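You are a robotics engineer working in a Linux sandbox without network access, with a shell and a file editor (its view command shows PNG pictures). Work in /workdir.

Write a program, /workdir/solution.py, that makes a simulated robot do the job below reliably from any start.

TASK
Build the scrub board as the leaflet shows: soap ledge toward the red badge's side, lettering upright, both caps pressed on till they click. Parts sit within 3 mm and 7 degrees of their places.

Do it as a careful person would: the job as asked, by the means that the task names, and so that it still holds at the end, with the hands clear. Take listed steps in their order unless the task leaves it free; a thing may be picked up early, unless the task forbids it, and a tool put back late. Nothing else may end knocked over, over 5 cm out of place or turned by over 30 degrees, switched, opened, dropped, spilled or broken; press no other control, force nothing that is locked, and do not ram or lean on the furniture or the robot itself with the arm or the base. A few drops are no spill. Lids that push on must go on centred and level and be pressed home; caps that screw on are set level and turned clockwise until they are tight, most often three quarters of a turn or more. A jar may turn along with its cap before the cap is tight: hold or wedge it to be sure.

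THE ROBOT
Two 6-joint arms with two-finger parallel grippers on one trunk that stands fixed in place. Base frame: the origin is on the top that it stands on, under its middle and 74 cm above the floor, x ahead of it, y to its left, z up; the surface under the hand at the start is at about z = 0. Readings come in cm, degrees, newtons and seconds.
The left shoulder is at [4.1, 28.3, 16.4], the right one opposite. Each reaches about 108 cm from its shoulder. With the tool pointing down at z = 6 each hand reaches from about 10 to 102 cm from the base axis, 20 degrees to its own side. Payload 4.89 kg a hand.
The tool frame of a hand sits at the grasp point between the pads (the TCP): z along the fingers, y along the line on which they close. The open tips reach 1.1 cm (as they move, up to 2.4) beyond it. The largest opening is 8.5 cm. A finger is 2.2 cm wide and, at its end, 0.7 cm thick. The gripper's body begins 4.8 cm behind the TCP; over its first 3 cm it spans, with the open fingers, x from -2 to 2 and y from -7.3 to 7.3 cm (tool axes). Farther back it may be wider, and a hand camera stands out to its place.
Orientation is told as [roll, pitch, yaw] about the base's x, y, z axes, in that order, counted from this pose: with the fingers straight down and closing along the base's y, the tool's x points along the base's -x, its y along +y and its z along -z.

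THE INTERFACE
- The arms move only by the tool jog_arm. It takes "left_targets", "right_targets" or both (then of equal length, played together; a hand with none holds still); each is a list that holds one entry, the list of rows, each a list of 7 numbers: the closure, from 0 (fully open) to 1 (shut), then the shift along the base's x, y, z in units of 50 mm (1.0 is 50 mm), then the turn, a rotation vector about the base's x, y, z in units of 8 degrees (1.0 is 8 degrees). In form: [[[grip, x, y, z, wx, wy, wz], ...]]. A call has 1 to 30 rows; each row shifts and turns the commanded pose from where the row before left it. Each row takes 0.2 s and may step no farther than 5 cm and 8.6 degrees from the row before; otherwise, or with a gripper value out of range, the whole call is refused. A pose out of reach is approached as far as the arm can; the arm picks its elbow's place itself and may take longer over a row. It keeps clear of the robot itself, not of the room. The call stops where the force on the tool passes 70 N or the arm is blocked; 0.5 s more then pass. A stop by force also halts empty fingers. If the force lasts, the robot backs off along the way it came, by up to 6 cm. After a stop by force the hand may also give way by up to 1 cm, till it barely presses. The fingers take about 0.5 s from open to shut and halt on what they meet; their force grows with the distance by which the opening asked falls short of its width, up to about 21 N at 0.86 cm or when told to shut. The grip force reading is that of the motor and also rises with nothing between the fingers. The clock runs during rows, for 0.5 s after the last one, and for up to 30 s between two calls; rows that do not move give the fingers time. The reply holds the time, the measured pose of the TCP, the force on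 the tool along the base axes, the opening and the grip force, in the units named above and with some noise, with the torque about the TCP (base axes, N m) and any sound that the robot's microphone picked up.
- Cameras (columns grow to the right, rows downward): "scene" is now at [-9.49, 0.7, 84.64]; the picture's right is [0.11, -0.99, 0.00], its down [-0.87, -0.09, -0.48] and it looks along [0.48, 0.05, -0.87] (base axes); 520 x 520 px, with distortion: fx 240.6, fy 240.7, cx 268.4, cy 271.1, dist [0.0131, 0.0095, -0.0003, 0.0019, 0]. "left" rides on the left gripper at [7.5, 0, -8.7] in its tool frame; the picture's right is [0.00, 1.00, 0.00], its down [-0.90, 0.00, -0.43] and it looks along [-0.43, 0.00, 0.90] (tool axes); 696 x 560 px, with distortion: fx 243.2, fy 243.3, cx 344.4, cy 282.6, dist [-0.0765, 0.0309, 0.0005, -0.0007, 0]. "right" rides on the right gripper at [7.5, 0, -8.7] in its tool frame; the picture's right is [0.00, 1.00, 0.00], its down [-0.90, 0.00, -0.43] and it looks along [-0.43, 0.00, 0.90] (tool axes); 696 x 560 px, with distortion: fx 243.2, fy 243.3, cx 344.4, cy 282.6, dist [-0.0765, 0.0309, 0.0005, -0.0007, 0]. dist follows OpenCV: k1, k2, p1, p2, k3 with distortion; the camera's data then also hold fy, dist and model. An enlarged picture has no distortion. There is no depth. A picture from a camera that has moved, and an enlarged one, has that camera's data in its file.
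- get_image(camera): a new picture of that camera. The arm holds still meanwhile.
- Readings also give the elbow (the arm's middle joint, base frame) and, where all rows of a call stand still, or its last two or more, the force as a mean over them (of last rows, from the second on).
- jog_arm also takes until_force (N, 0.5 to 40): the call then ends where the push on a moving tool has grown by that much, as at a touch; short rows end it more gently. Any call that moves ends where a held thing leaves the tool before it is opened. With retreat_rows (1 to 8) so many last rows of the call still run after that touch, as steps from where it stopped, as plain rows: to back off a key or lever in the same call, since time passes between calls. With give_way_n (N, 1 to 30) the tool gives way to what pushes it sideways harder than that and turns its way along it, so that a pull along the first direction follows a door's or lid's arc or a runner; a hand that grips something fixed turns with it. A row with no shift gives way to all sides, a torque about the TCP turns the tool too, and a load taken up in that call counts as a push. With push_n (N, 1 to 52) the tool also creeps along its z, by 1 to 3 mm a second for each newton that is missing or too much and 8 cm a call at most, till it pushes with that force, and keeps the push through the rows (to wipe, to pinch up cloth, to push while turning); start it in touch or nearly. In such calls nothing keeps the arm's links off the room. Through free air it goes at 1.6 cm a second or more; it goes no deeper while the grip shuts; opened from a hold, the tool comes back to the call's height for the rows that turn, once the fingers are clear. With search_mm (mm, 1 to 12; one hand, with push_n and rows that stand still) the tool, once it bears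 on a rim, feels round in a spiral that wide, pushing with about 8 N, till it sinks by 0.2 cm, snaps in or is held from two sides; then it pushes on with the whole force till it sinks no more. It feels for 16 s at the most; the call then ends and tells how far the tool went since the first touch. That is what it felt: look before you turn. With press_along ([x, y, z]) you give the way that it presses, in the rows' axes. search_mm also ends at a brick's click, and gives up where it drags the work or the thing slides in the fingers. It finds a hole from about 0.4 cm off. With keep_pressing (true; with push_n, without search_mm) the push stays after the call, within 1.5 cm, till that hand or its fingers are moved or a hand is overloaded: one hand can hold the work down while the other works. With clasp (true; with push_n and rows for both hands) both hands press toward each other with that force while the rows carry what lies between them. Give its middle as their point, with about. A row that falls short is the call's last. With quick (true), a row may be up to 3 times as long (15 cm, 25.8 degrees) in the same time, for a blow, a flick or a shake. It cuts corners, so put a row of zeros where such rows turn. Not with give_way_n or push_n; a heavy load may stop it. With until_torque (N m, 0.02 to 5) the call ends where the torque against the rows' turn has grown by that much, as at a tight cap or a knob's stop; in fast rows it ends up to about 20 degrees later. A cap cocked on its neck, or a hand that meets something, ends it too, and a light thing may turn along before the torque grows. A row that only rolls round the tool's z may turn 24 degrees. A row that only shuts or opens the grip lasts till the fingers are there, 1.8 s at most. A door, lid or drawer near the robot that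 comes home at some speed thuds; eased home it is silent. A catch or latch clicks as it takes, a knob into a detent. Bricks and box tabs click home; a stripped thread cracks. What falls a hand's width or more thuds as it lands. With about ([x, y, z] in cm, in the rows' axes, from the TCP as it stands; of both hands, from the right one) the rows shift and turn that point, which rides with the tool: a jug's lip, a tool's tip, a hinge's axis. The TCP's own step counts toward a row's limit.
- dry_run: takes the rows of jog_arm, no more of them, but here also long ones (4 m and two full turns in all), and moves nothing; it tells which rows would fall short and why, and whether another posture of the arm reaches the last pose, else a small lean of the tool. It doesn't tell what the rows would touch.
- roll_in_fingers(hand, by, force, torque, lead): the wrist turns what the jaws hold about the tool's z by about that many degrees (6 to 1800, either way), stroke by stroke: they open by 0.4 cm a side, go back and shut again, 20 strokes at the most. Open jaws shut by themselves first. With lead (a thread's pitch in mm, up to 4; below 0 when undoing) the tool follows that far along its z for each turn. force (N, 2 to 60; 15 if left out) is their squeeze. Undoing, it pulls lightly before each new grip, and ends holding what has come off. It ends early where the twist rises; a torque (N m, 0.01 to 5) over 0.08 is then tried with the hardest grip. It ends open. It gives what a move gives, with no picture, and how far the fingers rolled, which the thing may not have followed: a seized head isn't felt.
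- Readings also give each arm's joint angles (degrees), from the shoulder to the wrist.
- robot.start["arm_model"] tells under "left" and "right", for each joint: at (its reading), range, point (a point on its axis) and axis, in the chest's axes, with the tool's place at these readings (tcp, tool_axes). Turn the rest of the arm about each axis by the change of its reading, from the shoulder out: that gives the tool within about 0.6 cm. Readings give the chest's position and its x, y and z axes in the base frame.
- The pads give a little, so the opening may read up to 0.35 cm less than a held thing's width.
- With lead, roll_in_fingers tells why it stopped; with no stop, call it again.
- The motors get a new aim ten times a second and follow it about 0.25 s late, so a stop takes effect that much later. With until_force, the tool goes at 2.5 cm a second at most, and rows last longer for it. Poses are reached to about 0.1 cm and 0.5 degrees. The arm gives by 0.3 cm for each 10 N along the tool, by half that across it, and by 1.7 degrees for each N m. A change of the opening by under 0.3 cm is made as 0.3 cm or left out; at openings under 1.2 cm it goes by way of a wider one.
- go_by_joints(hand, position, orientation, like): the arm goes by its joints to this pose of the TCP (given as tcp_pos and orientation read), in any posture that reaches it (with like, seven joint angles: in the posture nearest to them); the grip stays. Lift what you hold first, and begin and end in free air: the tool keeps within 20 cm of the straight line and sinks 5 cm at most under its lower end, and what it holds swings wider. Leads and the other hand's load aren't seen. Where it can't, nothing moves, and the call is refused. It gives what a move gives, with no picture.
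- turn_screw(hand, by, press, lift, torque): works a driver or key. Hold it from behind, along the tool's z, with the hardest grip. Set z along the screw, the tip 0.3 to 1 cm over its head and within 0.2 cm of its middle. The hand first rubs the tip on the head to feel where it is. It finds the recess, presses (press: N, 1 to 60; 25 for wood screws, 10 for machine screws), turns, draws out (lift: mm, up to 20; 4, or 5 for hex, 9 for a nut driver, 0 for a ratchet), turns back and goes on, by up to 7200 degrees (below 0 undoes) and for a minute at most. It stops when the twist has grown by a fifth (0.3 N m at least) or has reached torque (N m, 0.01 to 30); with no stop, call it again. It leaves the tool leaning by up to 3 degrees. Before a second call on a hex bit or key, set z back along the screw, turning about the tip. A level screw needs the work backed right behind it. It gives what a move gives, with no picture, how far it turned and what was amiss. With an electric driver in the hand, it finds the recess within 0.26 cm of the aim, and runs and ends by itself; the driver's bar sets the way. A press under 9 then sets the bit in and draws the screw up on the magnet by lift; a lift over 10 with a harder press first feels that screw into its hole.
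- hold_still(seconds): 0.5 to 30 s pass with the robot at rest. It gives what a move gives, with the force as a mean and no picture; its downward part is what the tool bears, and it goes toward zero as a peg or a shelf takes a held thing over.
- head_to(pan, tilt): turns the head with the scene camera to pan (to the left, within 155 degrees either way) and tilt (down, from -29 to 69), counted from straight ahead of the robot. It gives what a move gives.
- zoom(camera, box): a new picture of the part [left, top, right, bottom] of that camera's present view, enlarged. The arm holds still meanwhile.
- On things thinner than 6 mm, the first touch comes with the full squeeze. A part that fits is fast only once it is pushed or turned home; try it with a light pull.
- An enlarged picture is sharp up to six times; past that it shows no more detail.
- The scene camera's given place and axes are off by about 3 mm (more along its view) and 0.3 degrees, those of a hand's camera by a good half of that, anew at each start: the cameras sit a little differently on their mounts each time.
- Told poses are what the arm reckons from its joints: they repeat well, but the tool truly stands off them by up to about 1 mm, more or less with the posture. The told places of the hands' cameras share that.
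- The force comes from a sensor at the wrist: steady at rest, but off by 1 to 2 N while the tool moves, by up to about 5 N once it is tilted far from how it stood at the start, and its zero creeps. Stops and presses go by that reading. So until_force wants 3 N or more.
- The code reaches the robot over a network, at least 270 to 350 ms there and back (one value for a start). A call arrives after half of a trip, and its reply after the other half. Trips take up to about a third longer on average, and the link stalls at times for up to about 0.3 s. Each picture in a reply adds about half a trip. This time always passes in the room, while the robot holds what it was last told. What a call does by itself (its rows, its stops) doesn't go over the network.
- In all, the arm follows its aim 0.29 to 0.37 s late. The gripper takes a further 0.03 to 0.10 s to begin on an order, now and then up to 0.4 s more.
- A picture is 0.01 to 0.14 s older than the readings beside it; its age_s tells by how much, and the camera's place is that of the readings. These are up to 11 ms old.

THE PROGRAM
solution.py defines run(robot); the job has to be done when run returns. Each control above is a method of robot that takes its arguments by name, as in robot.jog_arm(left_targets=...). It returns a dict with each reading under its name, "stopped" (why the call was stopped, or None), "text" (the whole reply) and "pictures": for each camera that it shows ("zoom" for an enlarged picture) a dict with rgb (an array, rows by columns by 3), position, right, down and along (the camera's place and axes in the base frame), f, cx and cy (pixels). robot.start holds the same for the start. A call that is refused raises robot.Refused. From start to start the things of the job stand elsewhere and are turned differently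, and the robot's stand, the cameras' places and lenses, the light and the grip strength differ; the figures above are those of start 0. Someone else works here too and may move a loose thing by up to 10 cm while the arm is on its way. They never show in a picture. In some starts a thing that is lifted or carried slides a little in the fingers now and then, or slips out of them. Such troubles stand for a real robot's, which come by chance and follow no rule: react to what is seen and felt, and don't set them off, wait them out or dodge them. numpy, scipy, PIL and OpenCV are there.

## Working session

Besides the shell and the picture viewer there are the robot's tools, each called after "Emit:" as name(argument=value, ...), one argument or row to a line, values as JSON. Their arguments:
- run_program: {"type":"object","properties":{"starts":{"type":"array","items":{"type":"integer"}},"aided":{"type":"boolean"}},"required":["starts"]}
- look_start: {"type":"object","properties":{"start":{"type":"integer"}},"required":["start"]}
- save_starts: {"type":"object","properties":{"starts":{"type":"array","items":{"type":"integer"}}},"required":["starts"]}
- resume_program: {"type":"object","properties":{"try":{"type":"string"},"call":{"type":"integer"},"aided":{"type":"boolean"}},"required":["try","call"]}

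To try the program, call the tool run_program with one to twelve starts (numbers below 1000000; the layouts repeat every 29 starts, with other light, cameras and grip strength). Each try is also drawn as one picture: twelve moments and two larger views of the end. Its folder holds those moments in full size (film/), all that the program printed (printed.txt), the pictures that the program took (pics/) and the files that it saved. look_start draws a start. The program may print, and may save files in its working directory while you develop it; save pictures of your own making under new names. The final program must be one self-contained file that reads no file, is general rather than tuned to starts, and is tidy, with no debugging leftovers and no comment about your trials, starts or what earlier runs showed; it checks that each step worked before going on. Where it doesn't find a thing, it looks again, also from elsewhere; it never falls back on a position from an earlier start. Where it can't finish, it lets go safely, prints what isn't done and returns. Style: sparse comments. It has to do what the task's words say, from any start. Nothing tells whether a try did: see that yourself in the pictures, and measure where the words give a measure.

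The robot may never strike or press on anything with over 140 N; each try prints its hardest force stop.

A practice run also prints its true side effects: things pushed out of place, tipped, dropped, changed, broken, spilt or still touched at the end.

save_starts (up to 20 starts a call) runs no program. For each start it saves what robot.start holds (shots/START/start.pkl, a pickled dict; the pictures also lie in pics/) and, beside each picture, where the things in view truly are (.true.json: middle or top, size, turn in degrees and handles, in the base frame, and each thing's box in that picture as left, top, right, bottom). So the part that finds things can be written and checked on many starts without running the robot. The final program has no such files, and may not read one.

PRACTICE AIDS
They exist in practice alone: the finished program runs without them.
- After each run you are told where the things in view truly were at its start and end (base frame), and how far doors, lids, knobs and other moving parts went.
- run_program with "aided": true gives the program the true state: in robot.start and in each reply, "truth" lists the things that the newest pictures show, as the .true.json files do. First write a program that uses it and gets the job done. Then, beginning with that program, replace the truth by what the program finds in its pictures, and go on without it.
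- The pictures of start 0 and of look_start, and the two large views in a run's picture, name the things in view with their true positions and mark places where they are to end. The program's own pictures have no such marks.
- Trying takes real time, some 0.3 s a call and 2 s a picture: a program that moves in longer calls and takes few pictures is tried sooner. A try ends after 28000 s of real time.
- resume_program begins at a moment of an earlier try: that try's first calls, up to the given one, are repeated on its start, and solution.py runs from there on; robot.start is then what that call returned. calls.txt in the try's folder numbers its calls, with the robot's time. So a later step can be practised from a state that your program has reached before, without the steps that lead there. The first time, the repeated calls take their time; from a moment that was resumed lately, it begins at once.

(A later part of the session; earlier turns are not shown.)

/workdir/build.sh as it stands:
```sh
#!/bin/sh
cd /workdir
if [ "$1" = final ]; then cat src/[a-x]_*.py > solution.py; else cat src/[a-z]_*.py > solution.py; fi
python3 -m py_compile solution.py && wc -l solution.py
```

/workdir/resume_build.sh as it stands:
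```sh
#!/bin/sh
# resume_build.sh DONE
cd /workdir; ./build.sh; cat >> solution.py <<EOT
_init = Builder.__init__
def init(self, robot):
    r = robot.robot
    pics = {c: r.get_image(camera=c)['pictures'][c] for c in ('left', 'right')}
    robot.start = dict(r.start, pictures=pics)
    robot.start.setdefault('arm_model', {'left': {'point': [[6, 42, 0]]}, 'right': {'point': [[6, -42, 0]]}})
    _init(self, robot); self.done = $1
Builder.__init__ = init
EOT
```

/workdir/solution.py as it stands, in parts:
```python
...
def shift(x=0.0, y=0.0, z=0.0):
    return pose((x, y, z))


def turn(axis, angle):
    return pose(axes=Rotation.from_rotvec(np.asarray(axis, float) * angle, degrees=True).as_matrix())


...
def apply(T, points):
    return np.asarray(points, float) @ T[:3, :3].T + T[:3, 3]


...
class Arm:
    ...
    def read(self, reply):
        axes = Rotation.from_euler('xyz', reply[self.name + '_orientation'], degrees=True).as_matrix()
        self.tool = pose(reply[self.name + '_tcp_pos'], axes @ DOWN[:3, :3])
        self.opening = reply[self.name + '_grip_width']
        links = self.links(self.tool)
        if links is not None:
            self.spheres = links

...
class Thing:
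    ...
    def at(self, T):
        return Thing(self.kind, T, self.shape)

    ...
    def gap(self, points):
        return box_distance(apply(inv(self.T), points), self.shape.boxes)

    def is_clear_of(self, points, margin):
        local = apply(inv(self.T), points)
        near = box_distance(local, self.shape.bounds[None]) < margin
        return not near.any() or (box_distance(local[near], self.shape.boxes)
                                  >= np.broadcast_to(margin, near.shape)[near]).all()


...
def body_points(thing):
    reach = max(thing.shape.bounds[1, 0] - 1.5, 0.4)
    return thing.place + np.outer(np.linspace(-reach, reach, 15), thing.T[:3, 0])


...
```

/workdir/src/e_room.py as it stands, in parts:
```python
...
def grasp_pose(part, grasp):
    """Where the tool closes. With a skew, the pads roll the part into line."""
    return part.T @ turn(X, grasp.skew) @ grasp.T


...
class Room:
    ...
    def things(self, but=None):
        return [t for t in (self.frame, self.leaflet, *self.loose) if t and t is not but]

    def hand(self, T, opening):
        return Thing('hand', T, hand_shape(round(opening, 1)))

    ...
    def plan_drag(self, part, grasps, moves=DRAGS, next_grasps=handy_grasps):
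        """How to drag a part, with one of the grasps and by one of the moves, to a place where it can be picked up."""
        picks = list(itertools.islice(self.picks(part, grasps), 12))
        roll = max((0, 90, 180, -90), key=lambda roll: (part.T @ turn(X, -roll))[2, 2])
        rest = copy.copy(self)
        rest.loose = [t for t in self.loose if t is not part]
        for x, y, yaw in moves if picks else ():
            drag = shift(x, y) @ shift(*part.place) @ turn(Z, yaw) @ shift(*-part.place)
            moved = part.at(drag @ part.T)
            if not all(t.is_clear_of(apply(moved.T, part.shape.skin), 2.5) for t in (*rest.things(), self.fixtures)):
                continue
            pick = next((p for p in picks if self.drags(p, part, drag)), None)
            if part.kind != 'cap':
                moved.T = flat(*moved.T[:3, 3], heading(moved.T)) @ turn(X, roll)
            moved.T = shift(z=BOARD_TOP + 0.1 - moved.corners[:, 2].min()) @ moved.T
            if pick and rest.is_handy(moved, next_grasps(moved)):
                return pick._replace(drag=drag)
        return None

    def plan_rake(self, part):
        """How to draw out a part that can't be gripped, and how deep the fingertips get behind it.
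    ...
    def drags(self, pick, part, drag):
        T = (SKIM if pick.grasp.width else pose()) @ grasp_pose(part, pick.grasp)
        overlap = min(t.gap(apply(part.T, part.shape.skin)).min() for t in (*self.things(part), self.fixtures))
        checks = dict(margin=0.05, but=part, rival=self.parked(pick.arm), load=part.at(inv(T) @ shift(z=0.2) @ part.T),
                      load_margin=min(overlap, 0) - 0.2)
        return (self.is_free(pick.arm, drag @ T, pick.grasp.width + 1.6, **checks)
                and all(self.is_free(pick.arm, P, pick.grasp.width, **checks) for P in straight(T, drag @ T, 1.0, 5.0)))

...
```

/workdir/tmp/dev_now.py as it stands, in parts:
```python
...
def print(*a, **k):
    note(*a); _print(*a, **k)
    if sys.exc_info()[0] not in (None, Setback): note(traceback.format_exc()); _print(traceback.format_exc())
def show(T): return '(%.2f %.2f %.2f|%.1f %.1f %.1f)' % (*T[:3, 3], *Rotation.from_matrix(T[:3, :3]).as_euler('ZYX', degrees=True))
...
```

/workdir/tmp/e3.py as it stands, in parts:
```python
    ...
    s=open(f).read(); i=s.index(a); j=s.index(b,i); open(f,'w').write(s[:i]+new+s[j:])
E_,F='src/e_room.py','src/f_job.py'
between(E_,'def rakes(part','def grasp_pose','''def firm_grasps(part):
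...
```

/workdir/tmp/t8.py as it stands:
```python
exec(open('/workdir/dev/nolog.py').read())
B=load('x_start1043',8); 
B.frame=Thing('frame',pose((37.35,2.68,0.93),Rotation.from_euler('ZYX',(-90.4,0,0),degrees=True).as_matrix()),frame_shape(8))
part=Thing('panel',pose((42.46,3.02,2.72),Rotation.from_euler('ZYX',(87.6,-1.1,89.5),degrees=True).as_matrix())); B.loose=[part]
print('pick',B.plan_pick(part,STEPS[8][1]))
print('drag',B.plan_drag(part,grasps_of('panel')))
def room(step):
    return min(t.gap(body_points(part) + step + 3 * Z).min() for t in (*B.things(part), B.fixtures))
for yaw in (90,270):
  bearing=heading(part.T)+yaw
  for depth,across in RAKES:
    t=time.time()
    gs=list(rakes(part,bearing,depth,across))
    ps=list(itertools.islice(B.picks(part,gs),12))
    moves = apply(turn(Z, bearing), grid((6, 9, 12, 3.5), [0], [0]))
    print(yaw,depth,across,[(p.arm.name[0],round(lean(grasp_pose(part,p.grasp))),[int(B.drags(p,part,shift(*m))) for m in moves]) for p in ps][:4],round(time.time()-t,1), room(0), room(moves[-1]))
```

```bash
cd /workdir && python3 - <<'E'
p='src/e_room.py'; s=open(p).read()
old="""        for x, y, yaw in moves if picks else ():
            drag = shift(x, y) @ shift(*part.place) @ turn(Z, yaw) @ shift(*-part.place)
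            moved = part.at(drag @ part.T)
            if not all(t.is_clear_of(apply(moved.T, part.shape.skin), 2.5) for t in (*rest.things(), self.fixtures)):
                continue
"""
new="""        for (least, most), (x, y, yaw) in itertools.product(((2.5, math.inf), (0.8, 2.5)), moves if picks else ()):
            drag = shift(x, y) @ shift(*part.place) @ turn(Z, yaw) @ shift(*-part.place)
            moved = part.at(drag @ part.T)
            if not least <= rest.room_round(apply(moved.T, part.shape.skin)) < most:
                continue
"""
assert old in s; s=s.replace(old,new)
old="""        def room(step):
            return min(t.gap(body_points(part) + step + 3 * Z).min() for t in (*self.things(part), self.fixtures))
"""
new="""        def room(step):
            return self.room_round(body_points(part) + step + 6 * Z, part)
"""
assert old in s; s=s.replace(old,new)
old="""        overlap = min(t.gap(apply(part.T, part.shape.skin)).min() for t in (*self.things(part), self.fixtures))
"""
new="""        overlap = self.room_round(apply(part.T, part.shape.skin), part)
"""
assert old in s; s=s.replace(old,new)
old="""    def hand(self, T, opening):
"""
new="""    def room_round(self, points, but=None):
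        return min(t.gap(points).min() for t in (*self.things(but), self.fixtures))

    def hand(self, T, opening):
"""
assert old in s; s=s.replace(old,new)
open(p,'w').write(s)
E
cat >> tmp/t8.py <<'E'
t=time.time(); p,d=B.plan_rake(part); print(p and (p.arm.name,show(grasp_pose(part,p.grasp)),show(p.drag)),d,time.time()-t)
E
python3 tmp/t8.py | tail -3; cat drop_build.sh; cat runs/042_start1043/solution.py | tail -50
```

```text
270 0 0.45 [('l', 20, [1, 1, 1, 1]), ('r', 20, [1, 1, 1, 1]), ('l', 30, [1, 0, 0, 1]), ('l', 30, [1, 0, 0, 1])] 1.7 3.588246821697451 4.167451618030899
270 0 0.8 [('l', 20, [1, 1, 0, 1]), ('l', 20, [1, 1, 0, 1]), ('l', 20, [1, 1, 0, 1]), ('r', 20, [1, 1, 0, 1])] 1.3 3.588246821697451 4.167451618030899
('left', '(40.74 3.09 6.09) ypr [ -2.4  20.  180. ]', '(5.99 -0.25 0.00) ypr [0. 0. 0.]') 0 10.649991035461426
#!/bin/sh
# drop_build.sh DONE STEPS ASIDES : test build that lets each listed part fall once beside the frame
cd /workdir; ./resume_build.sh $1; cat >> solution.py <<E
MOST_SETBACKS = 8
DROPS, ASIDES = set($2), $3
_hover = Builder.hover
def hover(self, arm, seat, entry):
    v = _hover(self, arm, seat, entry)
    if self.done in DROPS and v is not None:
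        DROPS.discard(self.done)
        y = (inv(self.frame.T) @ arm.load().T)[1, 3]
        goal = shift(*self.frame.T[:3, 1] * (math.copysign(ASIDES[self.done % len(ASIDES)], y) - y)) @ arm.aim
        self.move(arm, goal); self.release(arm)
        raise Setback('TEST drop')
    return v
Builder.hover = hover
E
import warnings; warnings.filterwarnings('ignore', 'Gimbal')
_look = Builder.look
def look(self, *a):
    v = _look(self, *a); v.n = len(VIEWS); VIEWS.append(v if KEEP else None); return v
Builder.look = look
class Recorder:
    def __init__(self, robot): self.robot, self.start, self.Refused = robot, robot.start, robot.Refused; self.keep('start', {}, robot.start)
    def keep(self, name, k, r):
        LOG.append((name, k, dict(r, pictures={c: {a: b for a, b in p.items() if a != 'rgb'} for c, p in r.get('pictures', {}).items()})))
    def __getattr__(self, name):
        def f(**k):
            r = getattr(self.robot, name)(**k); self.keep(name, k, r)
            notes = [l for l in r['text'].split('\n') if l.startswith(('heard', 'note')) or 'reach' in l or 'would meet' in l]
            if r['stopped'] or notes:
                h = 'left' if 'left_targets' in k else 'right'
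                note('  #%d t=%.0f %s | %s | z %.2f F %s' % (len(LOG) - 1, r['time_s'], (r['stopped'] or '').replace('the force on the tool changed by as much as was asked','force').split(';')[0], notes, r[h + '_tcp_pos'][2], r[h + '_contact_force']))
            return r
        return f
_run = run
def run(robot):
    t0 = time.process_time()
    try: _run(Recorder(robot))
    except Exception as e:
        if type(e).__name__ == 'EndOfTape': raise
        print(traceback.format_exc())
    finally:
        pickle.dump(LOG, open('log.pkl', 'wb'))
        import resource
        print('cpu %.0f' % (time.process_time() - t0), 'MB', resource.getrusage(0).ru_maxrss >> 10)
_init = Builder.__init__
def init(self, robot):
    r = robot.robot
    pics = {c: r.get_image(camera=c)['pictures'][c] for c in ('left', 'right')}
    robot.start = dict(r.start, pictures=pics)
    robot.start.setdefault('arm_model', {'left': {'point': [[6, 42, 0]]}, 'right': {'point': [[6, -42, 0]]}})
    _init(self, robot); self.done = 8
Builder.__init__ = init
MOST_SETBACKS = 8
DROPS, ASIDES = set((9,10,11)), (4,3,5,3.5,2.5)
_hover = Builder.hover
def hover(self, arm, seat, entry):
    v = _hover(self, arm, seat, entry)
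    if self.done in DROPS and v is not None:
        DROPS.discard(self.done)
        y = (inv(self.frame.T) @ arm.load().T)[1, 3]
        goal = shift(*self.frame.T[:3, 1] * (math.copysign(ASIDES[self.done % len(ASIDES)], y) - y)) @ arm.aim
        self.move(arm, goal); self.release(arm)
        raise Setback('TEST drop')
    return v
Builder.hover = hover
```

```bash
cd /workdir && ./drop_build.sh 8 "(9,10,11)" "(4,3,5,3.5,2.5)" && sed -i 's/^MOST_SETBACKS = 8$/MOST_SETBACKS = 6/' solution.py
```

```text
2018 solution.py
```

Emit:
resume_program(
  try="041_start1043",
  call=1470,
)

```text
start 1043: the program ran to its end; ended at 4779 s after 376 calls; force stops 0; side effects: wb slat2 was dropped, not set down; wb slat3 was dropped, not set down; picture: runs/043_start1043/film.png
truly, at the start (base frame, cm): scrub board frame middle [37.1, 3.0, 14.0], turned -90.0 degrees; zinc slat middle [25.8, 30.4, 1.9], turned 66.0 degrees; zinc slat middle [31.9, -19.2, 1.9], turned -90.0 degrees; zinc slat middle [37.1, 25.2, 1.9], turned -90.0 degrees; zinc slat middle [26.3, -19.2, 1.9], turned -90.0 degrees; wooden slat middle [31.7, 25.2, 1.9], turned -90.0 degrees; wooden slat middle [37.5, -19.2, 1.9], turned -90.0 degrees; wooden slat middle [42.7, 27.5, 1.9], turned -96.0 degrees; soap ledge middle [45.4, -19.2, 1.9], turned -90.0 degrees; head panel middle [48.1, 25.2, 3.1], turned -90.0 degrees; crown rail middle [18.2, -4.9, 0.7], turned -83.0 degrees; dowel cap middle [27.3, 3.8, 2.0], turned -92.0 degrees; dowel cap middle [47.9, 3.5, 2.0], turned 3.0 degrees; filter board middle [60.0, -2.0, 68.5], turned -90.0 degrees; scrubber parts board middle [37.1, 3.0, 0.9], turned -90.0 degrees; scrub board leaflet middle [64.0, -27.7, 13.3],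 turned -90.0 degrees
truly, at the end (base frame, cm): scrub board frame middle [37.3, 2.7, 14.0], turned -91.0 degrees; zinc slat middle [37.3, 2.7, 9.5], turned 90.0 degrees; zinc slat middle [37.3, 2.8, 7.5], turned -91.0 degrees; zinc slat middle [37.3, 2.8, 11.5], turned 89.0 degrees; zinc slat middle [37.4, 2.8, 5.5], turned -91.0 degrees; wooden slat middle [37.3, 2.6, 13.5], turned 90.0 degrees; wooden slat middle [37.4, 2.7, 15.5], turned -91.0 degrees; wooden slat middle [37.3, 2.7, 17.5], turned 89.0 degrees; soap ledge middle [36.2, 2.6, 19.4], turned -90.0 degrees; head panel middle [37.3, 2.8, 22.1], turned -91.0 degrees; crown rail middle [37.3, 2.7, 25.2], turned 89.0 degrees; dowel cap middle [37.4, 11.9, 27.0], turned -55.0 degrees; dowel cap middle [37.3, -6.4, 27.0], turned -172.0 degrees; scrub board leaflet middle [64.0, -27.7, 13.3], turned -90.0 degrees
Step 9: the panel had to be raked out.
Step 10: TEST drop.
Step 11: TEST drop.
Step 12: TEST drop.
The scrub board is built.
cpu 121 MB 627
```

```bash
cd /workdir && ./build.sh final && cp solution.py tmp/final_3.py && mkdir -p tmp/src_3 && cp src/*.py tmp/src_3/ && awk 'length>120' solution.py && grep -n "DEV\|pickle\|open(" solution.py
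```

```text
1929 solution.py
```

Emit:
run_program(
  starts=[1045,1046,1047,1048,1049,1050,1051,1052,1053,1054,1055,1056],
)

```text
start 1045: the program ran to its end; ended at 1228 s after 489 calls; force stops 0; side effects: none; picture: runs/044_start1045/film.png
truly, at the start (base frame, cm): scrub board frame middle [37.1, 13.0, 14.0], turned -90.0 degrees; zinc slat middle [24.7, 41.7, 1.9], turned -74.0 degrees; zinc slat middle [31.9, -9.2, 1.9], turned -90.0 degrees; zinc slat middle [37.1, 35.2, 1.9], turned -90.0 degrees; zinc slat middle [26.3, -9.2, 1.9], turned -90.0 degrees; wooden slat middle [33.1, 44.5, 1.9], turned -92.0 degrees; wooden slat middle [37.5, -9.2, 1.9], turned -90.0 degrees; wooden slat middle [42.5, 35.2, 1.9], turned -90.0 degrees; soap ledge middle [45.4, -9.2, 1.9], turned -90.0 degrees; head panel middle [54.5, 31.2, 1.1], turned 108.0 degrees; crown rail middle [26.1, 13.0, 1.6], turned -90.0 degrees; dowel cap middle [48.8, 9.8, 2.0], turned 24.0 degrees; dowel cap middle [48.9, 14.7, 2.0], turned 56.0 degrees; filter board middle [60.0, 8.0, 68.5], turned -90.0 degrees; scrubber parts board middle [37.1, 13.0, 0.9], turned -90.0 degrees; scrub board leaflet middle [62.5, -12.7, 13.3], turned -91.0 degrees
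truly, at the end (base frame, cm): scrub board frame middle [37.1, 13.0, 14.0], turned -90.0 degrees; zinc slat middle [37.1, 13.0, 11.5], turned -90.0 degrees; zinc slat middle [37.1, 13.0, 7.5], turned -90.0 degrees; zinc slat middle [37.1, 13.0, 9.5], turned -90.0 degrees; zinc slat middle [37.1, 13.0, 5.5], turned -90.0 degrees; wooden slat middle [37.1, 13.0, 13.5], turned 90.0 degrees; wooden slat middle [37.1, 13.0, 15.5], turned -90.0 degrees; wooden slat middle [37.1, 13.0, 17.5], turned 90.0 degrees; soap ledge middle [35.9, 13.1, 19.4], turned -90.0 degrees; head panel middle [37.1, 13.0, 22.1], turned -90.0 degrees; crown rail middle [37.1, 13.0, 25.2], turned -90.0 degrees; dowel cap middle [37.1, 22.1, 27.1], turned 54.0 degrees; dowel cap middle [37.1, 3.8, 27.0], turned 71.0 degrees; folded orange t-shirt middle [35.1, 74.0, 3.1], turned -89.0 degrees; folded orange t-shirt middle [36.1, 74.4, 1.0], turned -91.0 degrees
Step 1: the zinc slipped out.
Step 6: the grip on the wood failed.
The scrub board is built.

start 1046: the program ran to its end; ended at 1116 s after 479 calls; force stops 0; side effects: none; picture: runs/044_start1046/film.png
truly, at the start (base frame, cm): scrub board frame middle [37.1, 8.0, 14.0], turned -90.0 degrees; zinc slat middle [19.4, 23.6, 1.0], turned 85.0 degrees; zinc slat middle [31.9, -14.2, 1.9], turned -90.0 degrees; zinc slat middle [37.1, 30.2, 1.9], turned -90.0 degrees; zinc slat middle [26.3, -14.2, 1.9], turned -90.0 degrees; wooden slat middle [30.1, 38.9, 1.9], turned -63.0 degrees; wooden slat middle [37.5, -14.2, 1.9], turned -90.0 degrees; wooden slat middle [50.5, 10.2, 1.9], turned 129.0 degrees; soap ledge middle [45.4, -14.2, 1.9], turned -90.0 degrees; head panel middle [46.6, 34.8, 3.1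], turned -32.0 degrees; crown rail middle [26.1, 8.0, 1.6], turned -90.0 degrees; dowel cap middle [31.5, 11.0, 2.0], turned -90.0 degrees; dowel cap middle [31.5, 5.0, 2.0], turned -90.0 degrees; filter board middle [60.0, 3.0, 68.5], turned -90.0 degrees; scrap tray middle [60.0, 25.5, 70.4], turned -90.0 degrees; scrubber parts board middle [37.1, 8.0, 0.9], turned -90.0 degrees
truly, at the end (base frame, cm): scrub board frame middle [37.1, 8.0, 14.0], turned -90.0 degrees; zinc slat middle [37.1, 8.0, 11.5], turned 90.0 degrees; zinc slat middle [37.1, 8.1, 7.5], turned -90.0 degrees; zinc slat middle [37.1, 8.0, 9.5], turned -90.0 degrees; zinc slat middle [37.1, 8.0, 5.5], turned -90.0 degrees; wooden slat middle [37.1, 7.9, 17.5], turned -90.0 degrees; wooden slat middle [37.1, 8.0, 13.5], turned -90.0 degrees; wooden slat middle [37.1, 8.0, 15.5], turned 90.0 degrees; soap ledge middle [36.0, 8.1, 19.4], turned -90.0 degrees; head panel middle [37.1, 8.0, 22.1], turned -90.0 degrees; crown rail middle [37.1, 8.0, 25.2], turned -90.0 degrees; dowel cap middle [37.1, -1.2, 27.0], turned -91.0 degrees; dowel cap middle [37.1, 17.1, 27.0], turned -119.0 degrees; folded orange t-shirt middle [35.1, 69.0, 3.1], turned -89.0 degrees; scrub board leaflet middle [64.1, -21.6, 13.3], turned -91.0 degrees
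Step 10: the frame is no longer where it was.
Step 12: the grip on the cap failed.
The scrub board is built.

start 1047: the program ran to its end; ended at 1242 s after 505 calls; force stops 0; side effects: none; picture: runs/044_start1047/film.png
truly, at the start (base frame, cm): scrub board frame middle [37.4, 3.3, 14.0], turned -90.0 degrees; zinc slat middle [13.4, 28.5, 1.0], turned 8.0 degrees; zinc slat middle [32.1, -18.9, 1.9], turned -90.0 degrees; zinc slat middle [37.6, 25.5, 1.9], turned -90.0 degrees; zinc slat middle [26.5, -18.9, 1.9], turned -90.0 degrees; wooden slat middle [32.2, 25.5, 1.9], turned -90.0 degrees; wooden slat middle [37.7, -18.9, 1.9], turned -90.0 degrees; wooden slat middle [43.0, 25.4, 1.9], turned -90.0 degrees; soap ledge middle [45.6, -19.0, 1.9], turned -90.0 degrees; head panel middle [45.8, 29.4, 3.1], turned 90.0 degrees; crown rail middle [15.7, -6.9, 0.7], turned -101.0 degrees; dowel cap middle [54.7, 8.6, 1.1], turned 73.0 degrees; dowel cap middle [50.5, 13.0, 2.0], turned -66.0 degrees; scrub board leaflet middle [64.0, -28.8, 13.3], turned -93.0 degrees; filter board middle [60.0, -2.0, 68.5], turned -90.0 degrees; scrap tray middle [60.0, 20.5, 70.4], turned -90.0 degrees
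truly, at the end (base frame, cm): scrub board frame middle [37.4, 3.3, 14.0], turned -90.0 degrees; zinc slat middle [37.4, 3.3, 11.5], turned -91.0 degrees; zinc slat middle [37.4, 3.3, 7.5], turned -90.0 degrees; zinc slat middle [37.4, 3.3, 5.5], turned -91.0 degrees; zinc slat middle [37.4, 3.3, 9.5], turned -91.0 degrees; wooden slat middle [37.4, 3.3, 13.5], turned -90.0 degrees; wooden slat middle [37.4, 3.3, 15.5], turned -90.0 degrees; wooden slat middle [37.4, 3.3, 17.5], turned -90.0 degrees; soap ledge middle [36.3, 3.3, 19.4], turned -90.0 degrees; head panel middle [37.4, 3.2, 22.1], turned -91.0 degrees; crown rail middle [37.4, 3.3, 25.2], turned -90.0 degrees; dowel cap middle [37.4, -5.9, 27.0], turned 32.0 degrees; dowel cap middle [37.5, 12.4, 27.0], turned -82.0 degrees; folded orange t-shirt middle [35.1, 64.0, 3.1], turned -89.0 degrees; folded orange t-shirt middle [36.1, 64.4, 1.0], turned -91.0 degrees; scrub board leaflet middle [64.0, -28.8, 13.3], turned -93.0 degrees
Step 11: the cap is not seen well in the hand.
The scrub board is built.

start 1048: the program ran to its end; ended at 915 s after 376 calls; force stops 0; side effects: none; picture: runs/044_start1048/film.png
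truly, at the start (base frame, cm): scrub board frame middle [37.1, 3.0, 14.0], turned -90.0 degrees; zinc slat middle [17.0, 22.8, 1.0], turned 103.0 degrees; zinc slat middle [31.9, -19.2, 1.9], turned -90.0 degrees; zinc slat middle [37.4, 27.2, 1.9], turned -96.0 degrees; zinc slat middle [26.3, -19.2, 1.9], turned -90.0 degrees; wooden slat middle [31.7, 25.2, 1.9], turned -90.0 degrees; wooden slat middle [37.5, -19.2, 1.9], turned -90.0 degrees; wooden slat middle [51.3, 21.4, 1.8], turned -2.0 degrees; soap ledge middle [45.4, -19.2, 1.9], turned -90.0 degrees; head panel middle [47.4, 10.6, 3.1], turned -105.0 degrees; crown rail middle [17.2, -10.0, 0.7], turned -101.0 degrees; dowel cap middle [26.4, 7.0, 2.0], turned 30.0 degrees; dowel cap middle [31.5, 0.0, 2.0], turned -90.0 degrees; scrap tray middle [60.0, 20.5, 70.4], turned -90.0 degrees; scrubber parts board middle [37.1, 3.0, 0.9], turned -90.0 degrees; filter board middle [60.0, -2.0, 68.5], turned -90.0 degrees
truly, at the end (base frame, cm): scrub board frame middle [37.1, 3.0, 14.0], turned -90.0 degrees; zinc slat middle [37.1, 3.0, 11.5], turned 90.0 degrees; zinc slat middle [37.1, 3.0, 5.5], turned -90.0 degrees; zinc slat middle [37.1, 3.1, 9.5], turned 90.0 degrees; zinc slat middle [37.1, 3.1, 7.5], turned -90.0 degrees; wooden slat middle [37.1, 3.0, 17.5], turned -90.0 degrees; wooden slat middle [37.1, 3.0, 15.5], turned -90.0 degrees; wooden slat middle [37.1, 2.9, 13.5], turned -90.0 degrees; soap ledge middle [35.9, 3.0, 19.4], turned -90.0 degrees; head panel middle [37.1, 3.0, 22.1], turned -90.0 degrees; crown rail middle [37.2, 3.1, 25.2], turned -90.0 degrees; dowel cap middle [37.1, 12.2, 27.0], turned 32.0 degrees; dowel cap middle [37.1, -6.1, 27.0], turned -85.0 degrees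; folded orange t-shirt middle [35.1, 64.0, 3.1], turned -89.0 degrees; folded orange t-shirt middle [36.1, 64.4, 1.0], turned -91.0 degrees; scrub board leaflet middle [63.1, -30.9, 13.3], turned -87.0 degrees
The scrub board is built.

start 1049: the program ran to its end; ended at 875 s after 367 calls; force stops 0; side effects: none; picture: runs/044_start1049/film.png
truly, at the start (base frame, cm): scrub board frame middle [28.2, 1.3, 14.0], turned 2.0 degrees; zinc slat middle [18.3, 31.3, 1.9], turned 98.0 degrees; zinc slat middle [25.7, -17.8, 1.9], turned -90.0 degrees; zinc slat middle [30.6, 26.6, 1.9], turned -90.0 degrees; zinc slat middle [20.1, -17.8, 1.9], turned -90.0 degrees; wooden slat middle [25.1, 29.0, 1.9], turned 88.0 degrees; wooden slat middle [31.3, -17.8, 1.9], turned -90.0 degrees; wooden slat middle [36.3, 19.5, 1.9], turned 91.0 degrees; soap ledge middle [39.2, -17.7, 1.9], turned -90.0 degrees; head panel middle [41.6, 26.7, 3.1], turned -90.0 degrees; crown rail middle [13.0, -1.6, 0.7], turned -89.0 degrees; dowel cap middle [41.5, 14.6, 2.0], turned -170.0 degrees; dowel cap middle [41.4, 9.4, 2.0], turned -166.0 degrees; scrub board leaflet middle [57.6, -32.9, 13.3], turned -85.0 degrees; black peg middle [55.7, 59.0, 0.8], turned -82.0 degrees; filter board middle [55.0, -2.0, 68.5], turned -90.0 degrees
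truly, at the end (base frame, cm): scrub board frame middle [28.2, 1.3, 14.0], turned 2.0 degrees; zinc slat middle [28.2, 1.3, 11.5], turned -178.0 degrees; zinc slat middle [28.2, 1.3, 7.5], turned -178.0 degrees; zinc slat middle [28.2, 1.3, 9.5], turned 2.0 degrees; zinc slat middle [28.1, 1.3, 5.5], turned -177.0 degrees; wooden slat middle [28.1, 1.3, 15.5], turned -178.0 degrees; wooden slat middle [28.2, 1.3, 13.5], turned -178.0 degrees; wooden slat middle [28.2, 1.3, 17.5], turned -178.0 degrees; soap ledge middle [28.3, 0.1, 19.4], turned 2.0 degrees; head panel middle [28.2, 1.2, 22.1], turned 2.0 degrees; crown rail middle [28.2, 1.3, 25.2], turned 2.0 degrees; dowel cap middle [19.0, 0.9, 27.0], turned 147.0 degrees; dowel cap middle [37.3, 1.7, 27.0], turned -90.0 degrees; scrub board leaflet middle [57.6, -32.9, 13.3], turned -85.0 degrees; folded orange t-shirt middle [30.1, 64.0, 3.1], turned -89.0 degrees; folded orange t-shirt middle [31.1, 64.4, 1.0], turned -91.0 degrees
The scrub board is built.

start 1050: the program ran to its end; ended at 1034 s after 417 calls; force stops 0; side effects: none; picture: runs/044_start1050/film.png
truly, at the start (base frame, cm): scrub board frame middle [32.1, 3.0, 14.0], turned -90.0 degrees; zinc slat middle [12.4, 18.6, 1.5], turned -173.0 degrees; zinc slat middle [26.9, -19.2, 1.9], turned -90.0 degrees; zinc slat middle [32.1, 25.2, 1.9], turned -90.0 degrees; zinc slat middle [21.3, -19.2, 1.9], turned -90.0 degrees; wooden slat middle [24.6, 31.1, 1.9], turned 98.0 degrees; wooden slat middle [32.5, -19.2, 1.9], turned -90.0 degrees; wooden slat middle [47.2, 28.1, 1.0], turned -92.0 degrees; soap ledge middle [40.4, -19.2, 1.9], turned -90.0 degrees; head panel middle [43.1, 25.2, 3.1], turned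 -90.0 degrees; crown rail middle [11.1, -3.9, 0.7], turned -102.0 degrees; dowel cap middle [43.0, 9.7, 2.0], turned -102.0 degrees; dowel cap middle [35.8, 28.3, 2.0], turned -28.0 degrees; scrub board leaflet middle [58.4, -30.4, 13.3], turned -87.0 degrees; scrubber parts board middle [32.1, 3.0, 0.9], turned -90.0 degrees
truly, at the end (base frame, cm): scrub board frame middle [32.1, 3.0, 14.0], turned -90.0 degrees; zinc slat middle [32.1, 3.0, 11.5], turned 90.0 degrees; zinc slat middle [32.1, 3.0, 7.5], turned -90.0 degrees; zinc slat middle [32.1, 3.0, 9.5], turned -90.0 degrees; zinc slat middle [32.1, 3.1, 5.5], turned -90.0 degrees; wooden slat middle [32.1, 3.0, 13.5], turned -90.0 degrees; wooden slat middle [32.1, 3.0, 17.5], turned 90.0 degrees; soap ledge middle [31.0, 3.0, 19.4], turned -90.0 degrees; head panel middle [32.1, 2.9, 22.1], turned -90.0 degrees; crown rail middle [32.1, 3.0, 25.2], turned 90.0 degrees; dowel cap middle [32.1, -6.2, 27.0], turned -132.0 degrees; dowel cap middle [32.1, 12.1, 27.0], turned -59.0 degrees; scrub board leaflet middle [58.4, -30.4, 13.3], turned -87.0 degrees; folded orange t-shirt middle [30.1, 64.0, 3.1], turned -89.0 degrees; folded orange t-shirt middle [31.1, 64.4, 1.0], turned -91.0 degrees; black peg middle [55.7, 59.0, 0.8], turned -82.0 degrees
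Step 2: the zinc is no longer where it was.
The scrub board is built.

start 1051: the program ran to its end; ended at 955 s after 364 calls; force stops 0; side effects: none; picture: runs/044_start1051/film.png
truly, at the start (base frame, cm): scrub board frame middle [37.1, 3.0, 14.0], turned -90.0 degrees; zinc slat middle [23.1, 32.7, 1.8], turned 124.0 degrees; zinc slat middle [31.9, -19.2, 1.9], turned -90.0 degrees; zinc slat middle [36.1, 27.4, 1.9], turned -100.0 degrees; zinc slat middle [26.3, -19.2, 1.9], turned -90.0 degrees; wooden slat middle [31.7, 25.2, 1.9], turned -90.0 degrees; wooden slat middle [37.5, -19.2, 1.9], turned -90.0 degrees; wooden slat middle [41.9, 28.9, 1.9], turned -97.0 degrees; soap ledge middle [45.4, -19.2, 1.9], turned -90.0 degrees; head panel middle [51.5, 22.1, 3.0], turned -44.0 degrees; crown rail middle [21.4, -1.9, 1.2], turned -84.0 degrees; dowel cap middle [31.5, 6.0, 2.0], turned -90.0 degrees; dowel cap middle [48.7, -7.3, 2.0], turned 8.0 degrees; scrub board leaflet middle [63.7, -16.0, 13.3], turned -90.0 degrees; filter board middle [60.0, -2.0, 68.5], turned -90.0 degrees; scrubber parts board middle [37.1, 3.0, 0.9], turned -90.0 degrees
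truly, at the end (base frame, cm): scrub board frame middle [37.1, 3.0, 14.0], turned -90.0 degrees; zinc slat middle [37.1, 3.0, 11.5], turned 90.0 degrees; zinc slat middle [37.1, 3.1, 7.5], turned -90.0 degrees; zinc slat middle [37.1, 3.0, 9.5], turned 90.0 degrees; zinc slat middle [37.1, 3.0, 5.5], turned -90.0 degrees; wooden slat middle [37.1, 3.0, 17.5], turned -90.0 degrees; wooden slat middle [37.1, 3.0, 15.5], turned -90.0 degrees; wooden slat middle [37.1, 3.0, 13.5], turned 90.0 degrees; soap ledge middle [36.0, 3.0, 19.4], turned -90.0 degrees; head panel middle [37.1, 3.0, 22.1], turned -90.0 degrees; crown rail middle [37.1, 3.1, 25.2], turned -90.0 degrees; dowel cap middle [37.1, 12.1, 27.0], turned -92.0 degrees; dowel cap middle [37.1, -6.2, 27.0], turned 5.0 degrees; folded orange t-shirt middle [35.1, 64.0, 3.1], turned -89.0 degrees; folded orange t-shirt middle [36.1, 64.4, 1.0], turned -91.0 degrees; black peg middle [60.7, 59.0, 0.8], turned -82.0 degrees
The scrub board is built.

start 1052: the program ran to its end; ended at 996 s after 402 calls; force stops 0; side effects: none; picture: runs/044_start1052/film.png
truly, at the start (base frame, cm): scrub board frame middle [37.1, 3.0, 14.0], turned -90.0 degrees; zinc slat middle [19.5, 28.5, 1.6], turned -19.0 degrees; zinc slat middle [31.9, -19.2, 1.9], turned -90.0 degrees; zinc slat middle [37.1, 25.2, 1.9], turned -90.0 degrees; zinc slat middle [26.3, -19.2, 1.9], turned -90.0 degrees; wooden slat middle [31.7, 25.2, 1.9], turned -90.0 degrees; wooden slat middle [37.5, -19.2, 1.9], turned -90.0 degrees; wooden slat middle [42.5, 25.2, 1.9], turned -90.0 degrees; soap ledge middle [45.4, -19.2, 1.9], turned -90.0 degrees; head panel middle [50.0, 16.8, 3.1], turned -104.0 degrees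; crown rail middle [26.1, 3.0, 1.6], turned -90.0 degrees; dowel cap middle [46.2, 3.4, 2.0], turned 142.0 degrees; dowel cap middle [52.4, -11.3, 1.1], turned 104.0 degrees; filter board middle [60.0, -2.0, 68.5], turned -90.0 degrees; scrap tray middle [60.0, 20.5, 70.4], turned -90.0 degrees; filter head middle [60.0, -2.0, 77.2], turned -90.0 degrees
truly, at the end (base frame, cm): scrub board frame middle [37.1, 3.0, 14.0], turned -90.0 degrees; zinc slat middle [37.1, 3.0, 11.5], turned -90.0 degrees; zinc slat middle [37.1, 3.0, 5.5], turned -90.0 degrees; zinc slat middle [37.1, 2.9, 7.5], turned -90.0 degrees; zinc slat middle [37.1, 3.0, 9.5], turned -90.0 degrees; wooden slat middle [37.1, 3.0, 17.5], turned -90.0 degrees; wooden slat middle [37.1, 3.0, 15.5], turned -90.0 degrees; wooden slat middle [37.1, 3.0, 13.5], turned -90.0 degrees; soap ledge middle [35.9, 3.1, 19.4], turned -90.0 degrees; head panel middle [37.1, 3.0, 22.1], turned -90.0 degrees; crown rail middle [37.2, 3.1, 25.2], turned -90.0 degrees; dowel cap middle [37.1, -6.1, 27.0], turned 140.0 degrees; dowel cap middle [37.1, 12.2, 27.0], turned -67.0 degrees; folded orange t-shirt middle [35.1, 64.0, 3.1], turned -89.0 degrees; folded orange t-shirt middle [36.1, 64.4, 1.0], turned -91.0 degrees; scrub board leaflet middle [64.3, -28.5, 13.3], turned -88.0 degrees
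The scrub board is built.

start 1053: the program ran to its end; ended at 1059 s after 441 calls; force stops 0; side effects: none; picture: runs/044_start1053/film.png
truly, at the start (base frame, cm): scrub board frame middle [35.2, 5.9, 14.0], turned -86.0 degrees; zinc slat middle [17.7, 27.1, 1.6], turned -117.0 degrees; zinc slat middle [31.5, -16.6, 1.9], turned -86.0 degrees; zinc slat middle [33.8, 28.1, 1.9], turned -86.0 degrees; zinc slat middle [25.9, -16.9, 1.9], turned -86.0 degrees; wooden slat middle [28.4, 27.7, 1.9], turned -86.0 degrees; wooden slat middle [37.1, -16.2, 1.9], turned -86.0 degrees; wooden slat middle [39.2, 28.4, 1.9], turned -86.0 degrees; soap ledge middle [45.0, -15.7, 1.9], turned -86.0 degrees; head panel middle [44.8, 28.8, 3.1], turned -86.0 degrees; crown rail middle [17.5, 1.5, 1.3], turned -124.0 degrees; dowel cap middle [45.4, 8.7, 2.0], turned -11.0 degrees; dowel cap middle [51.7, -6.0, 1.1], turned 76.0 degrees; scrub board leaflet middle [64.4, -24.4, 13.3], turned -89.0 degrees; filter board middle [60.0, -2.0, 68.5], turned -90.0 degrees; scrap tray middle [60.0, 20.5, 70.4], turned -90.0 degrees
truly, at the end (base frame, cm): scrub board frame middle [35.2, 5.9, 14.0], turned -86.0 degrees; zinc slat middle [35.2, 5.9, 11.5], turned -86.0 degrees; zinc slat middle [35.3, 5.9, 5.5], turned -86.0 degrees; zinc slat middle [35.2, 5.9, 9.5], turned -86.0 degrees; zinc slat middle [35.3, 6.0, 7.5], turned -86.0 degrees; wooden slat middle [35.2, 5.9, 15.5], turned -86.0 degrees; wooden slat middle [35.3, 5.9, 13.5], turned -86.0 degrees; soap ledge middle [34.1, 5.8, 19.4], turned -86.0 degrees; head panel middle [35.2, 5.9, 22.1], turned -86.0 degrees; crown rail middle [35.2, 5.9, 25.2], turned 94.0 degrees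; dowel cap middle [35.8, -3.2, 27.0], turned -32.0 degrees; dowel cap middle [34.6, 15.1, 27.0], turned -92.0 degrees; folded orange t-shirt middle [35.1, 64.0, 3.1], turned -89.0 degrees; scrub board leaflet middle [64.4, -24.4, 13.3], turned -89.0 degrees; black peg middle [60.7, 59.0, 0.8], turned -82.0 degrees
Step 5: the wood is no longer where it was.
The scrub board is built.

start 1054: the program ran to its end; ended at 976 s after 402 calls; force stops 0; side effects: none; picture: runs/044_start1054/film.png
truly, at the start (base frame, cm): scrub board frame middle [32.0, 7.3, 14.0], turned -89.0 degrees; zinc slat middle [21.2, 33.4, 1.9], turned -85.0 degrees; zinc slat middle [27.0, -14.9, 1.9], turned -89.0 degrees; zinc slat middle [31.5, 36.8, 1.9], turned 96.0 degrees; zinc slat middle [21.4, -15.0, 1.9], turned -89.0 degrees; wooden slat middle [26.4, 29.5, 1.9], turned -89.0 degrees; wooden slat middle [32.6, -14.9, 1.9], turned -89.0 degrees; wooden slat middle [37.2, 29.6, 1.9], turned -89.0 degrees; soap ledge middle [40.6, -14.8, 1.9], turned -89.0 degrees; head panel middle [42.8, 29.6, 3.1], turned -89.0 degrees; crown rail middle [17.9, 6.1, 1.5], turned -82.0 degrees; dowel cap middle [49.2, 18.3, 1.1], turned -31.0 degrees; dowel cap middle [42.1, 10.4, 2.0], turned -53.0 degrees; scrub board leaflet middle [58.7, -22.6, 13.3], turned -92.0 degrees; scrubber parts board middle [32.0, 7.3, 0.9], turned -89.0 degrees; filter board middle [55.0, 3.0, 68.5], turned -90.0 degrees
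truly, at the end (base frame, cm): scrub board frame middle [32.0, 7.3, 14.0], turned -89.0 degrees; zinc slat middle [32.1, 7.3, 11.5], turned -89.0 degrees; zinc slat middle [32.0, 7.3, 7.5], turned -89.0 degrees; zinc slat middle [32.0, 7.2, 9.5], turned 90.0 degrees; zinc slat middle [32.0, 7.3, 5.5], turned -90.0 degrees; wooden slat middle [32.0, 7.3, 15.5], turned -90.0 degrees; wooden slat middle [32.0, 7.3, 13.5], turned -89.0 degrees; wooden slat middle [32.0, 7.3, 17.5], turned 91.0 degrees; soap ledge middle [30.9, 7.2, 19.4], turned -89.0 degrees; head panel middle [32.0, 7.2, 22.1], turned 91.0 degrees; crown rail middle [32.0, 7.3, 25.2], turned 90.0 degrees; dowel cap middle [31.9, 16.4, 27.0], turned 37.0 degrees; dowel cap middle [32.1, -1.9, 27.0], turned -53.0 degrees; folded orange t-shirt middle [30.1, 69.0, 3.1], turned -89.0 degrees; scrub board leaflet middle [58.7, -22.6, 13.3], turned -92.0 degrees; folded orange t-shirt middle [31.1, 69.4, 1.0], turned -91.0 degrees
The scrub board is built.

start 1055: the program ran to its end; ended at 1182 s after 486 calls; force stops 0; side effects: none; picture: runs/044_start1055/film.png
truly, at the start (base frame, cm): scrub board frame middle [37.7, 3.1, 14.0], turned -89.0 degrees; zinc slat middle [19.8, 22.0, 1.6], turned -38.0 degrees; zinc slat middle [32.9, -19.3, 1.9], turned -89.0 degrees; zinc slat middle [37.2, 31.1, 1.9], turned -87.0 degrees; zinc slat middle [27.3, -19.4, 1.9], turned -89.0 degrees; wooden slat middle [31.8, 32.3, 1.9], turned -94.0 degrees; wooden slat middle [38.5, -19.1, 1.9], turned -89.0 degrees; wooden slat middle [42.6, 25.4, 1.9], turned -89.0 degrees; soap ledge middle [46.5, -19.0, 1.9], turned -89.0 degrees; head panel middle [48.2, 23.1, 3.1], turned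 -89.0 degrees; crown rail middle [20.5, 0.2, 1.3], turned -133.0 degrees; dowel cap middle [32.0, 5.9, 2.0], turned -89.0 degrees; dowel cap middle [49.6, 9.9, 2.0], turned -38.0 degrees; scrubber parts board middle [37.7, 3.1, 0.9], turned -89.0 degrees; scrub board leaflet middle [63.9, -24.2, 13.3], turned -90.0 degrees
truly, at the end (base frame, cm): scrub board frame middle [37.6, 3.0, 14.0], turned -89.0 degrees; zinc slat middle [37.7, 3.0, 9.5], turned -89.0 degrees; zinc slat middle [37.6, 3.1, 11.5], turned -89.0 degrees; zinc slat middle [37.7, 3.0, 5.5], turned 91.0 degrees; zinc slat middle [37.6, 3.0, 7.5], turned -89.0 degrees; wooden slat middle [37.6, 3.0, 15.5], turned 91.0 degrees; wooden slat middle [37.6, 3.0, 13.5], turned -89.0 degrees; wooden slat middle [37.6, 3.0, 17.5], turned -89.0 degrees; soap ledge middle [36.5, 3.0, 19.4], turned -89.0 degrees; head panel middle [37.6, 3.0, 22.1], turned -89.0 degrees; crown rail middle [37.6, 3.0, 25.2], turned -89.0 degrees; dowel cap middle [37.4, 12.2, 27.0], turned 153.0 degrees; dowel cap middle [37.8, -6.1, 27.0], turned -53.0 degrees; folded orange t-shirt middle [35.1, 64.0, 3.1], turned -89.0 degrees; folded orange t-shirt middle [36.1, 64.4, 1.0], turned -91.0 degrees; scrub board leaflet middle [63.9, -24.2, 13.3], turned -90.0 degrees
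Step 2: the grip on the zinc failed.
Step 12: the cap is not seen well in the hand.
The scrub board is built.

start 1056: the program ran to its end; ended at 1184 s after 454 calls; force stops 0; side effects: none; picture: runs/044_start1056/film.png
truly, at the start (base frame, cm): scrub board frame middle [36.2, 4.3, 14.0], turned -91.0 degrees; zinc slat middle [17.0, 30.4, 1.5], turned -157.0 degrees; zinc slat middle [30.7, -17.8, 1.9], turned -91.0 degrees; zinc slat middle [36.5, 26.5, 1.9], turned -91.0 degrees; zinc slat middle [25.1, -17.8, 1.9], turned -91.0 degrees; wooden slat middle [33.2, 24.8, 1.9], turned 85.0 degrees; wooden slat middle [36.3, -17.9, 1.9], turned -91.0 degrees; wooden slat middle [41.9, 26.4, 1.9], turned -91.0 degrees; soap ledge middle [44.3, -18.0, 1.9], turned -91.0 degrees; head panel middle [47.5, 26.3, 3.1], turned -91.0 degrees; crown rail middle [17.1, 1.5, 1.3], turned -177.0 degrees; dowel cap middle [51.0, -15.8, 1.1], turned 97.0 degrees; dowel cap middle [30.6, 1.4, 2.0], turned -91.0 degrees; scrubber parts board middle [36.2, 4.3, 0.9], turned -91.0 degrees
truly, at the end (base frame, cm): scrub board frame middle [36.2, 4.3, 14.0], turned -91.0 degrees; zinc slat middle [36.2, 4.3, 11.5], turned 89.0 degrees; zinc slat middle [36.2, 4.2, 7.5], turned -91.0 degrees; zinc slat middle [36.1, 4.2, 9.5], turned -91.0 degrees; zinc slat middle [36.2, 4.3, 5.5], turned -91.0 degrees; wooden slat middle [36.2, 4.3, 15.5], turned 89.0 degrees; wooden slat middle [36.2, 4.3, 13.5], turned -91.0 degrees; wooden slat middle [36.2, 4.3, 17.5], turned -91.0 degrees; soap ledge middle [35.0, 4.3, 19.4], turned -91.0 degrees; head panel middle [36.2, 4.2, 22.1], turned -91.0 degrees; crown rail middle [36.2, 4.2, 25.2], turned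 -90.0 degrees; dowel cap middle [36.1, -4.9, 27.0], turned -104.0 degrees; dowel cap middle [36.3, 13.4, 27.0], turned -106.0 degrees; folded orange t-shirt middle [35.1, 64.0, 3.1], turned -89.0 degrees; folded orange t-shirt middle [36.1, 64.4, 1.0], turned -91.0 degrees; scrub board leaflet middle [63.9, -31.4, 13.3], turned -93.0 degrees
The scrub board is built.
```

```bash
cd /workdir && cat dev/faces.py && python3 dev/faces.py 044 && cp tmp/a.png tmp/faces044.png; ls runs/044_start1045 runs/044_start1045/film; cat runs/044_start1045/printed.txt
```

```text
# the built board's face, rectified from a try's late pictures
exec(open('/workdir/dev/v.py').read())
ims=[]
for d in sorted(sum((glob.glob('/workdir/runs/'+a+'_start*') for a in sys.argv[1:]),[])):
    s=int(d.split('start')[-1]); F=true_room(s).frame.T
    files=sorted(glob.glob(d+'/pics/*.png'),key=lambda f:int(os.path.basename(f).split('_')[0]))[-34:]
    best=[]
    for f in files:
        j=json.load(open(f[:-4]+'.json')); C=camera_pose(j); eye=apply(inv(F),C[:3,3]); side=np.sign(eye[1])
        G=grid(np.linspace(-11.5,11.5,400)*-side,[0.6*side],np.linspace(28,14,243)); p=apply(inv(C)@F,G)
        uv=p[:,:2]/np.maximum(p[:,2:],0.1); k=j.get('dist',[0]*5); r=np.minimum((uv**2).sum(1),3.5)[:,None]
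        px=uv*(1+r*(k[0]+r*k[1]))*j['f']+(j['cx'],j['cy'])
        im=cv2.remap(cv2.imread(f),px.reshape(400,243,2).transpose(1,0,2).astype('f'),None,cv2.INTER_LINEAR)
        face=im[100:142,100:300].astype(float); ray=eye-(0,0,21)
        best.append((((face.mean(2)>60).mean())**6*abs(ray[1])**4/np.linalg.norm(ray)**5*j['f']**0.3,im))
    im=max(best,key=lambda b:b[0])[1].copy(); cv2.putText(im,str(s),(5,20),0,0.7,(0,255,255),2); ims.append(im)
while len(ims)%4: ims.append(ims[0]*0)
cv2.imwrite('/workdir/tmp/a.png',np.vstack([np.hstack(ims[i:i+4]) for i in range(0,len(ims),4)]))
runs/044_start1045:
calls.txt
film
film.png
pics
printed.txt
solution.py

runs/044_start1045/film:
00_0s.png
01_39s.png
02_66s.png
03_136s.png
04_193s.png
05_292s.png
06_365s.png
07_523s.png
08_730s.png
09_960s.png
10_1067s.png
11_1228s.png
Step 1: the zinc slipped out.
Step 6: the grip on the wood failed.
The scrub board is built.
```

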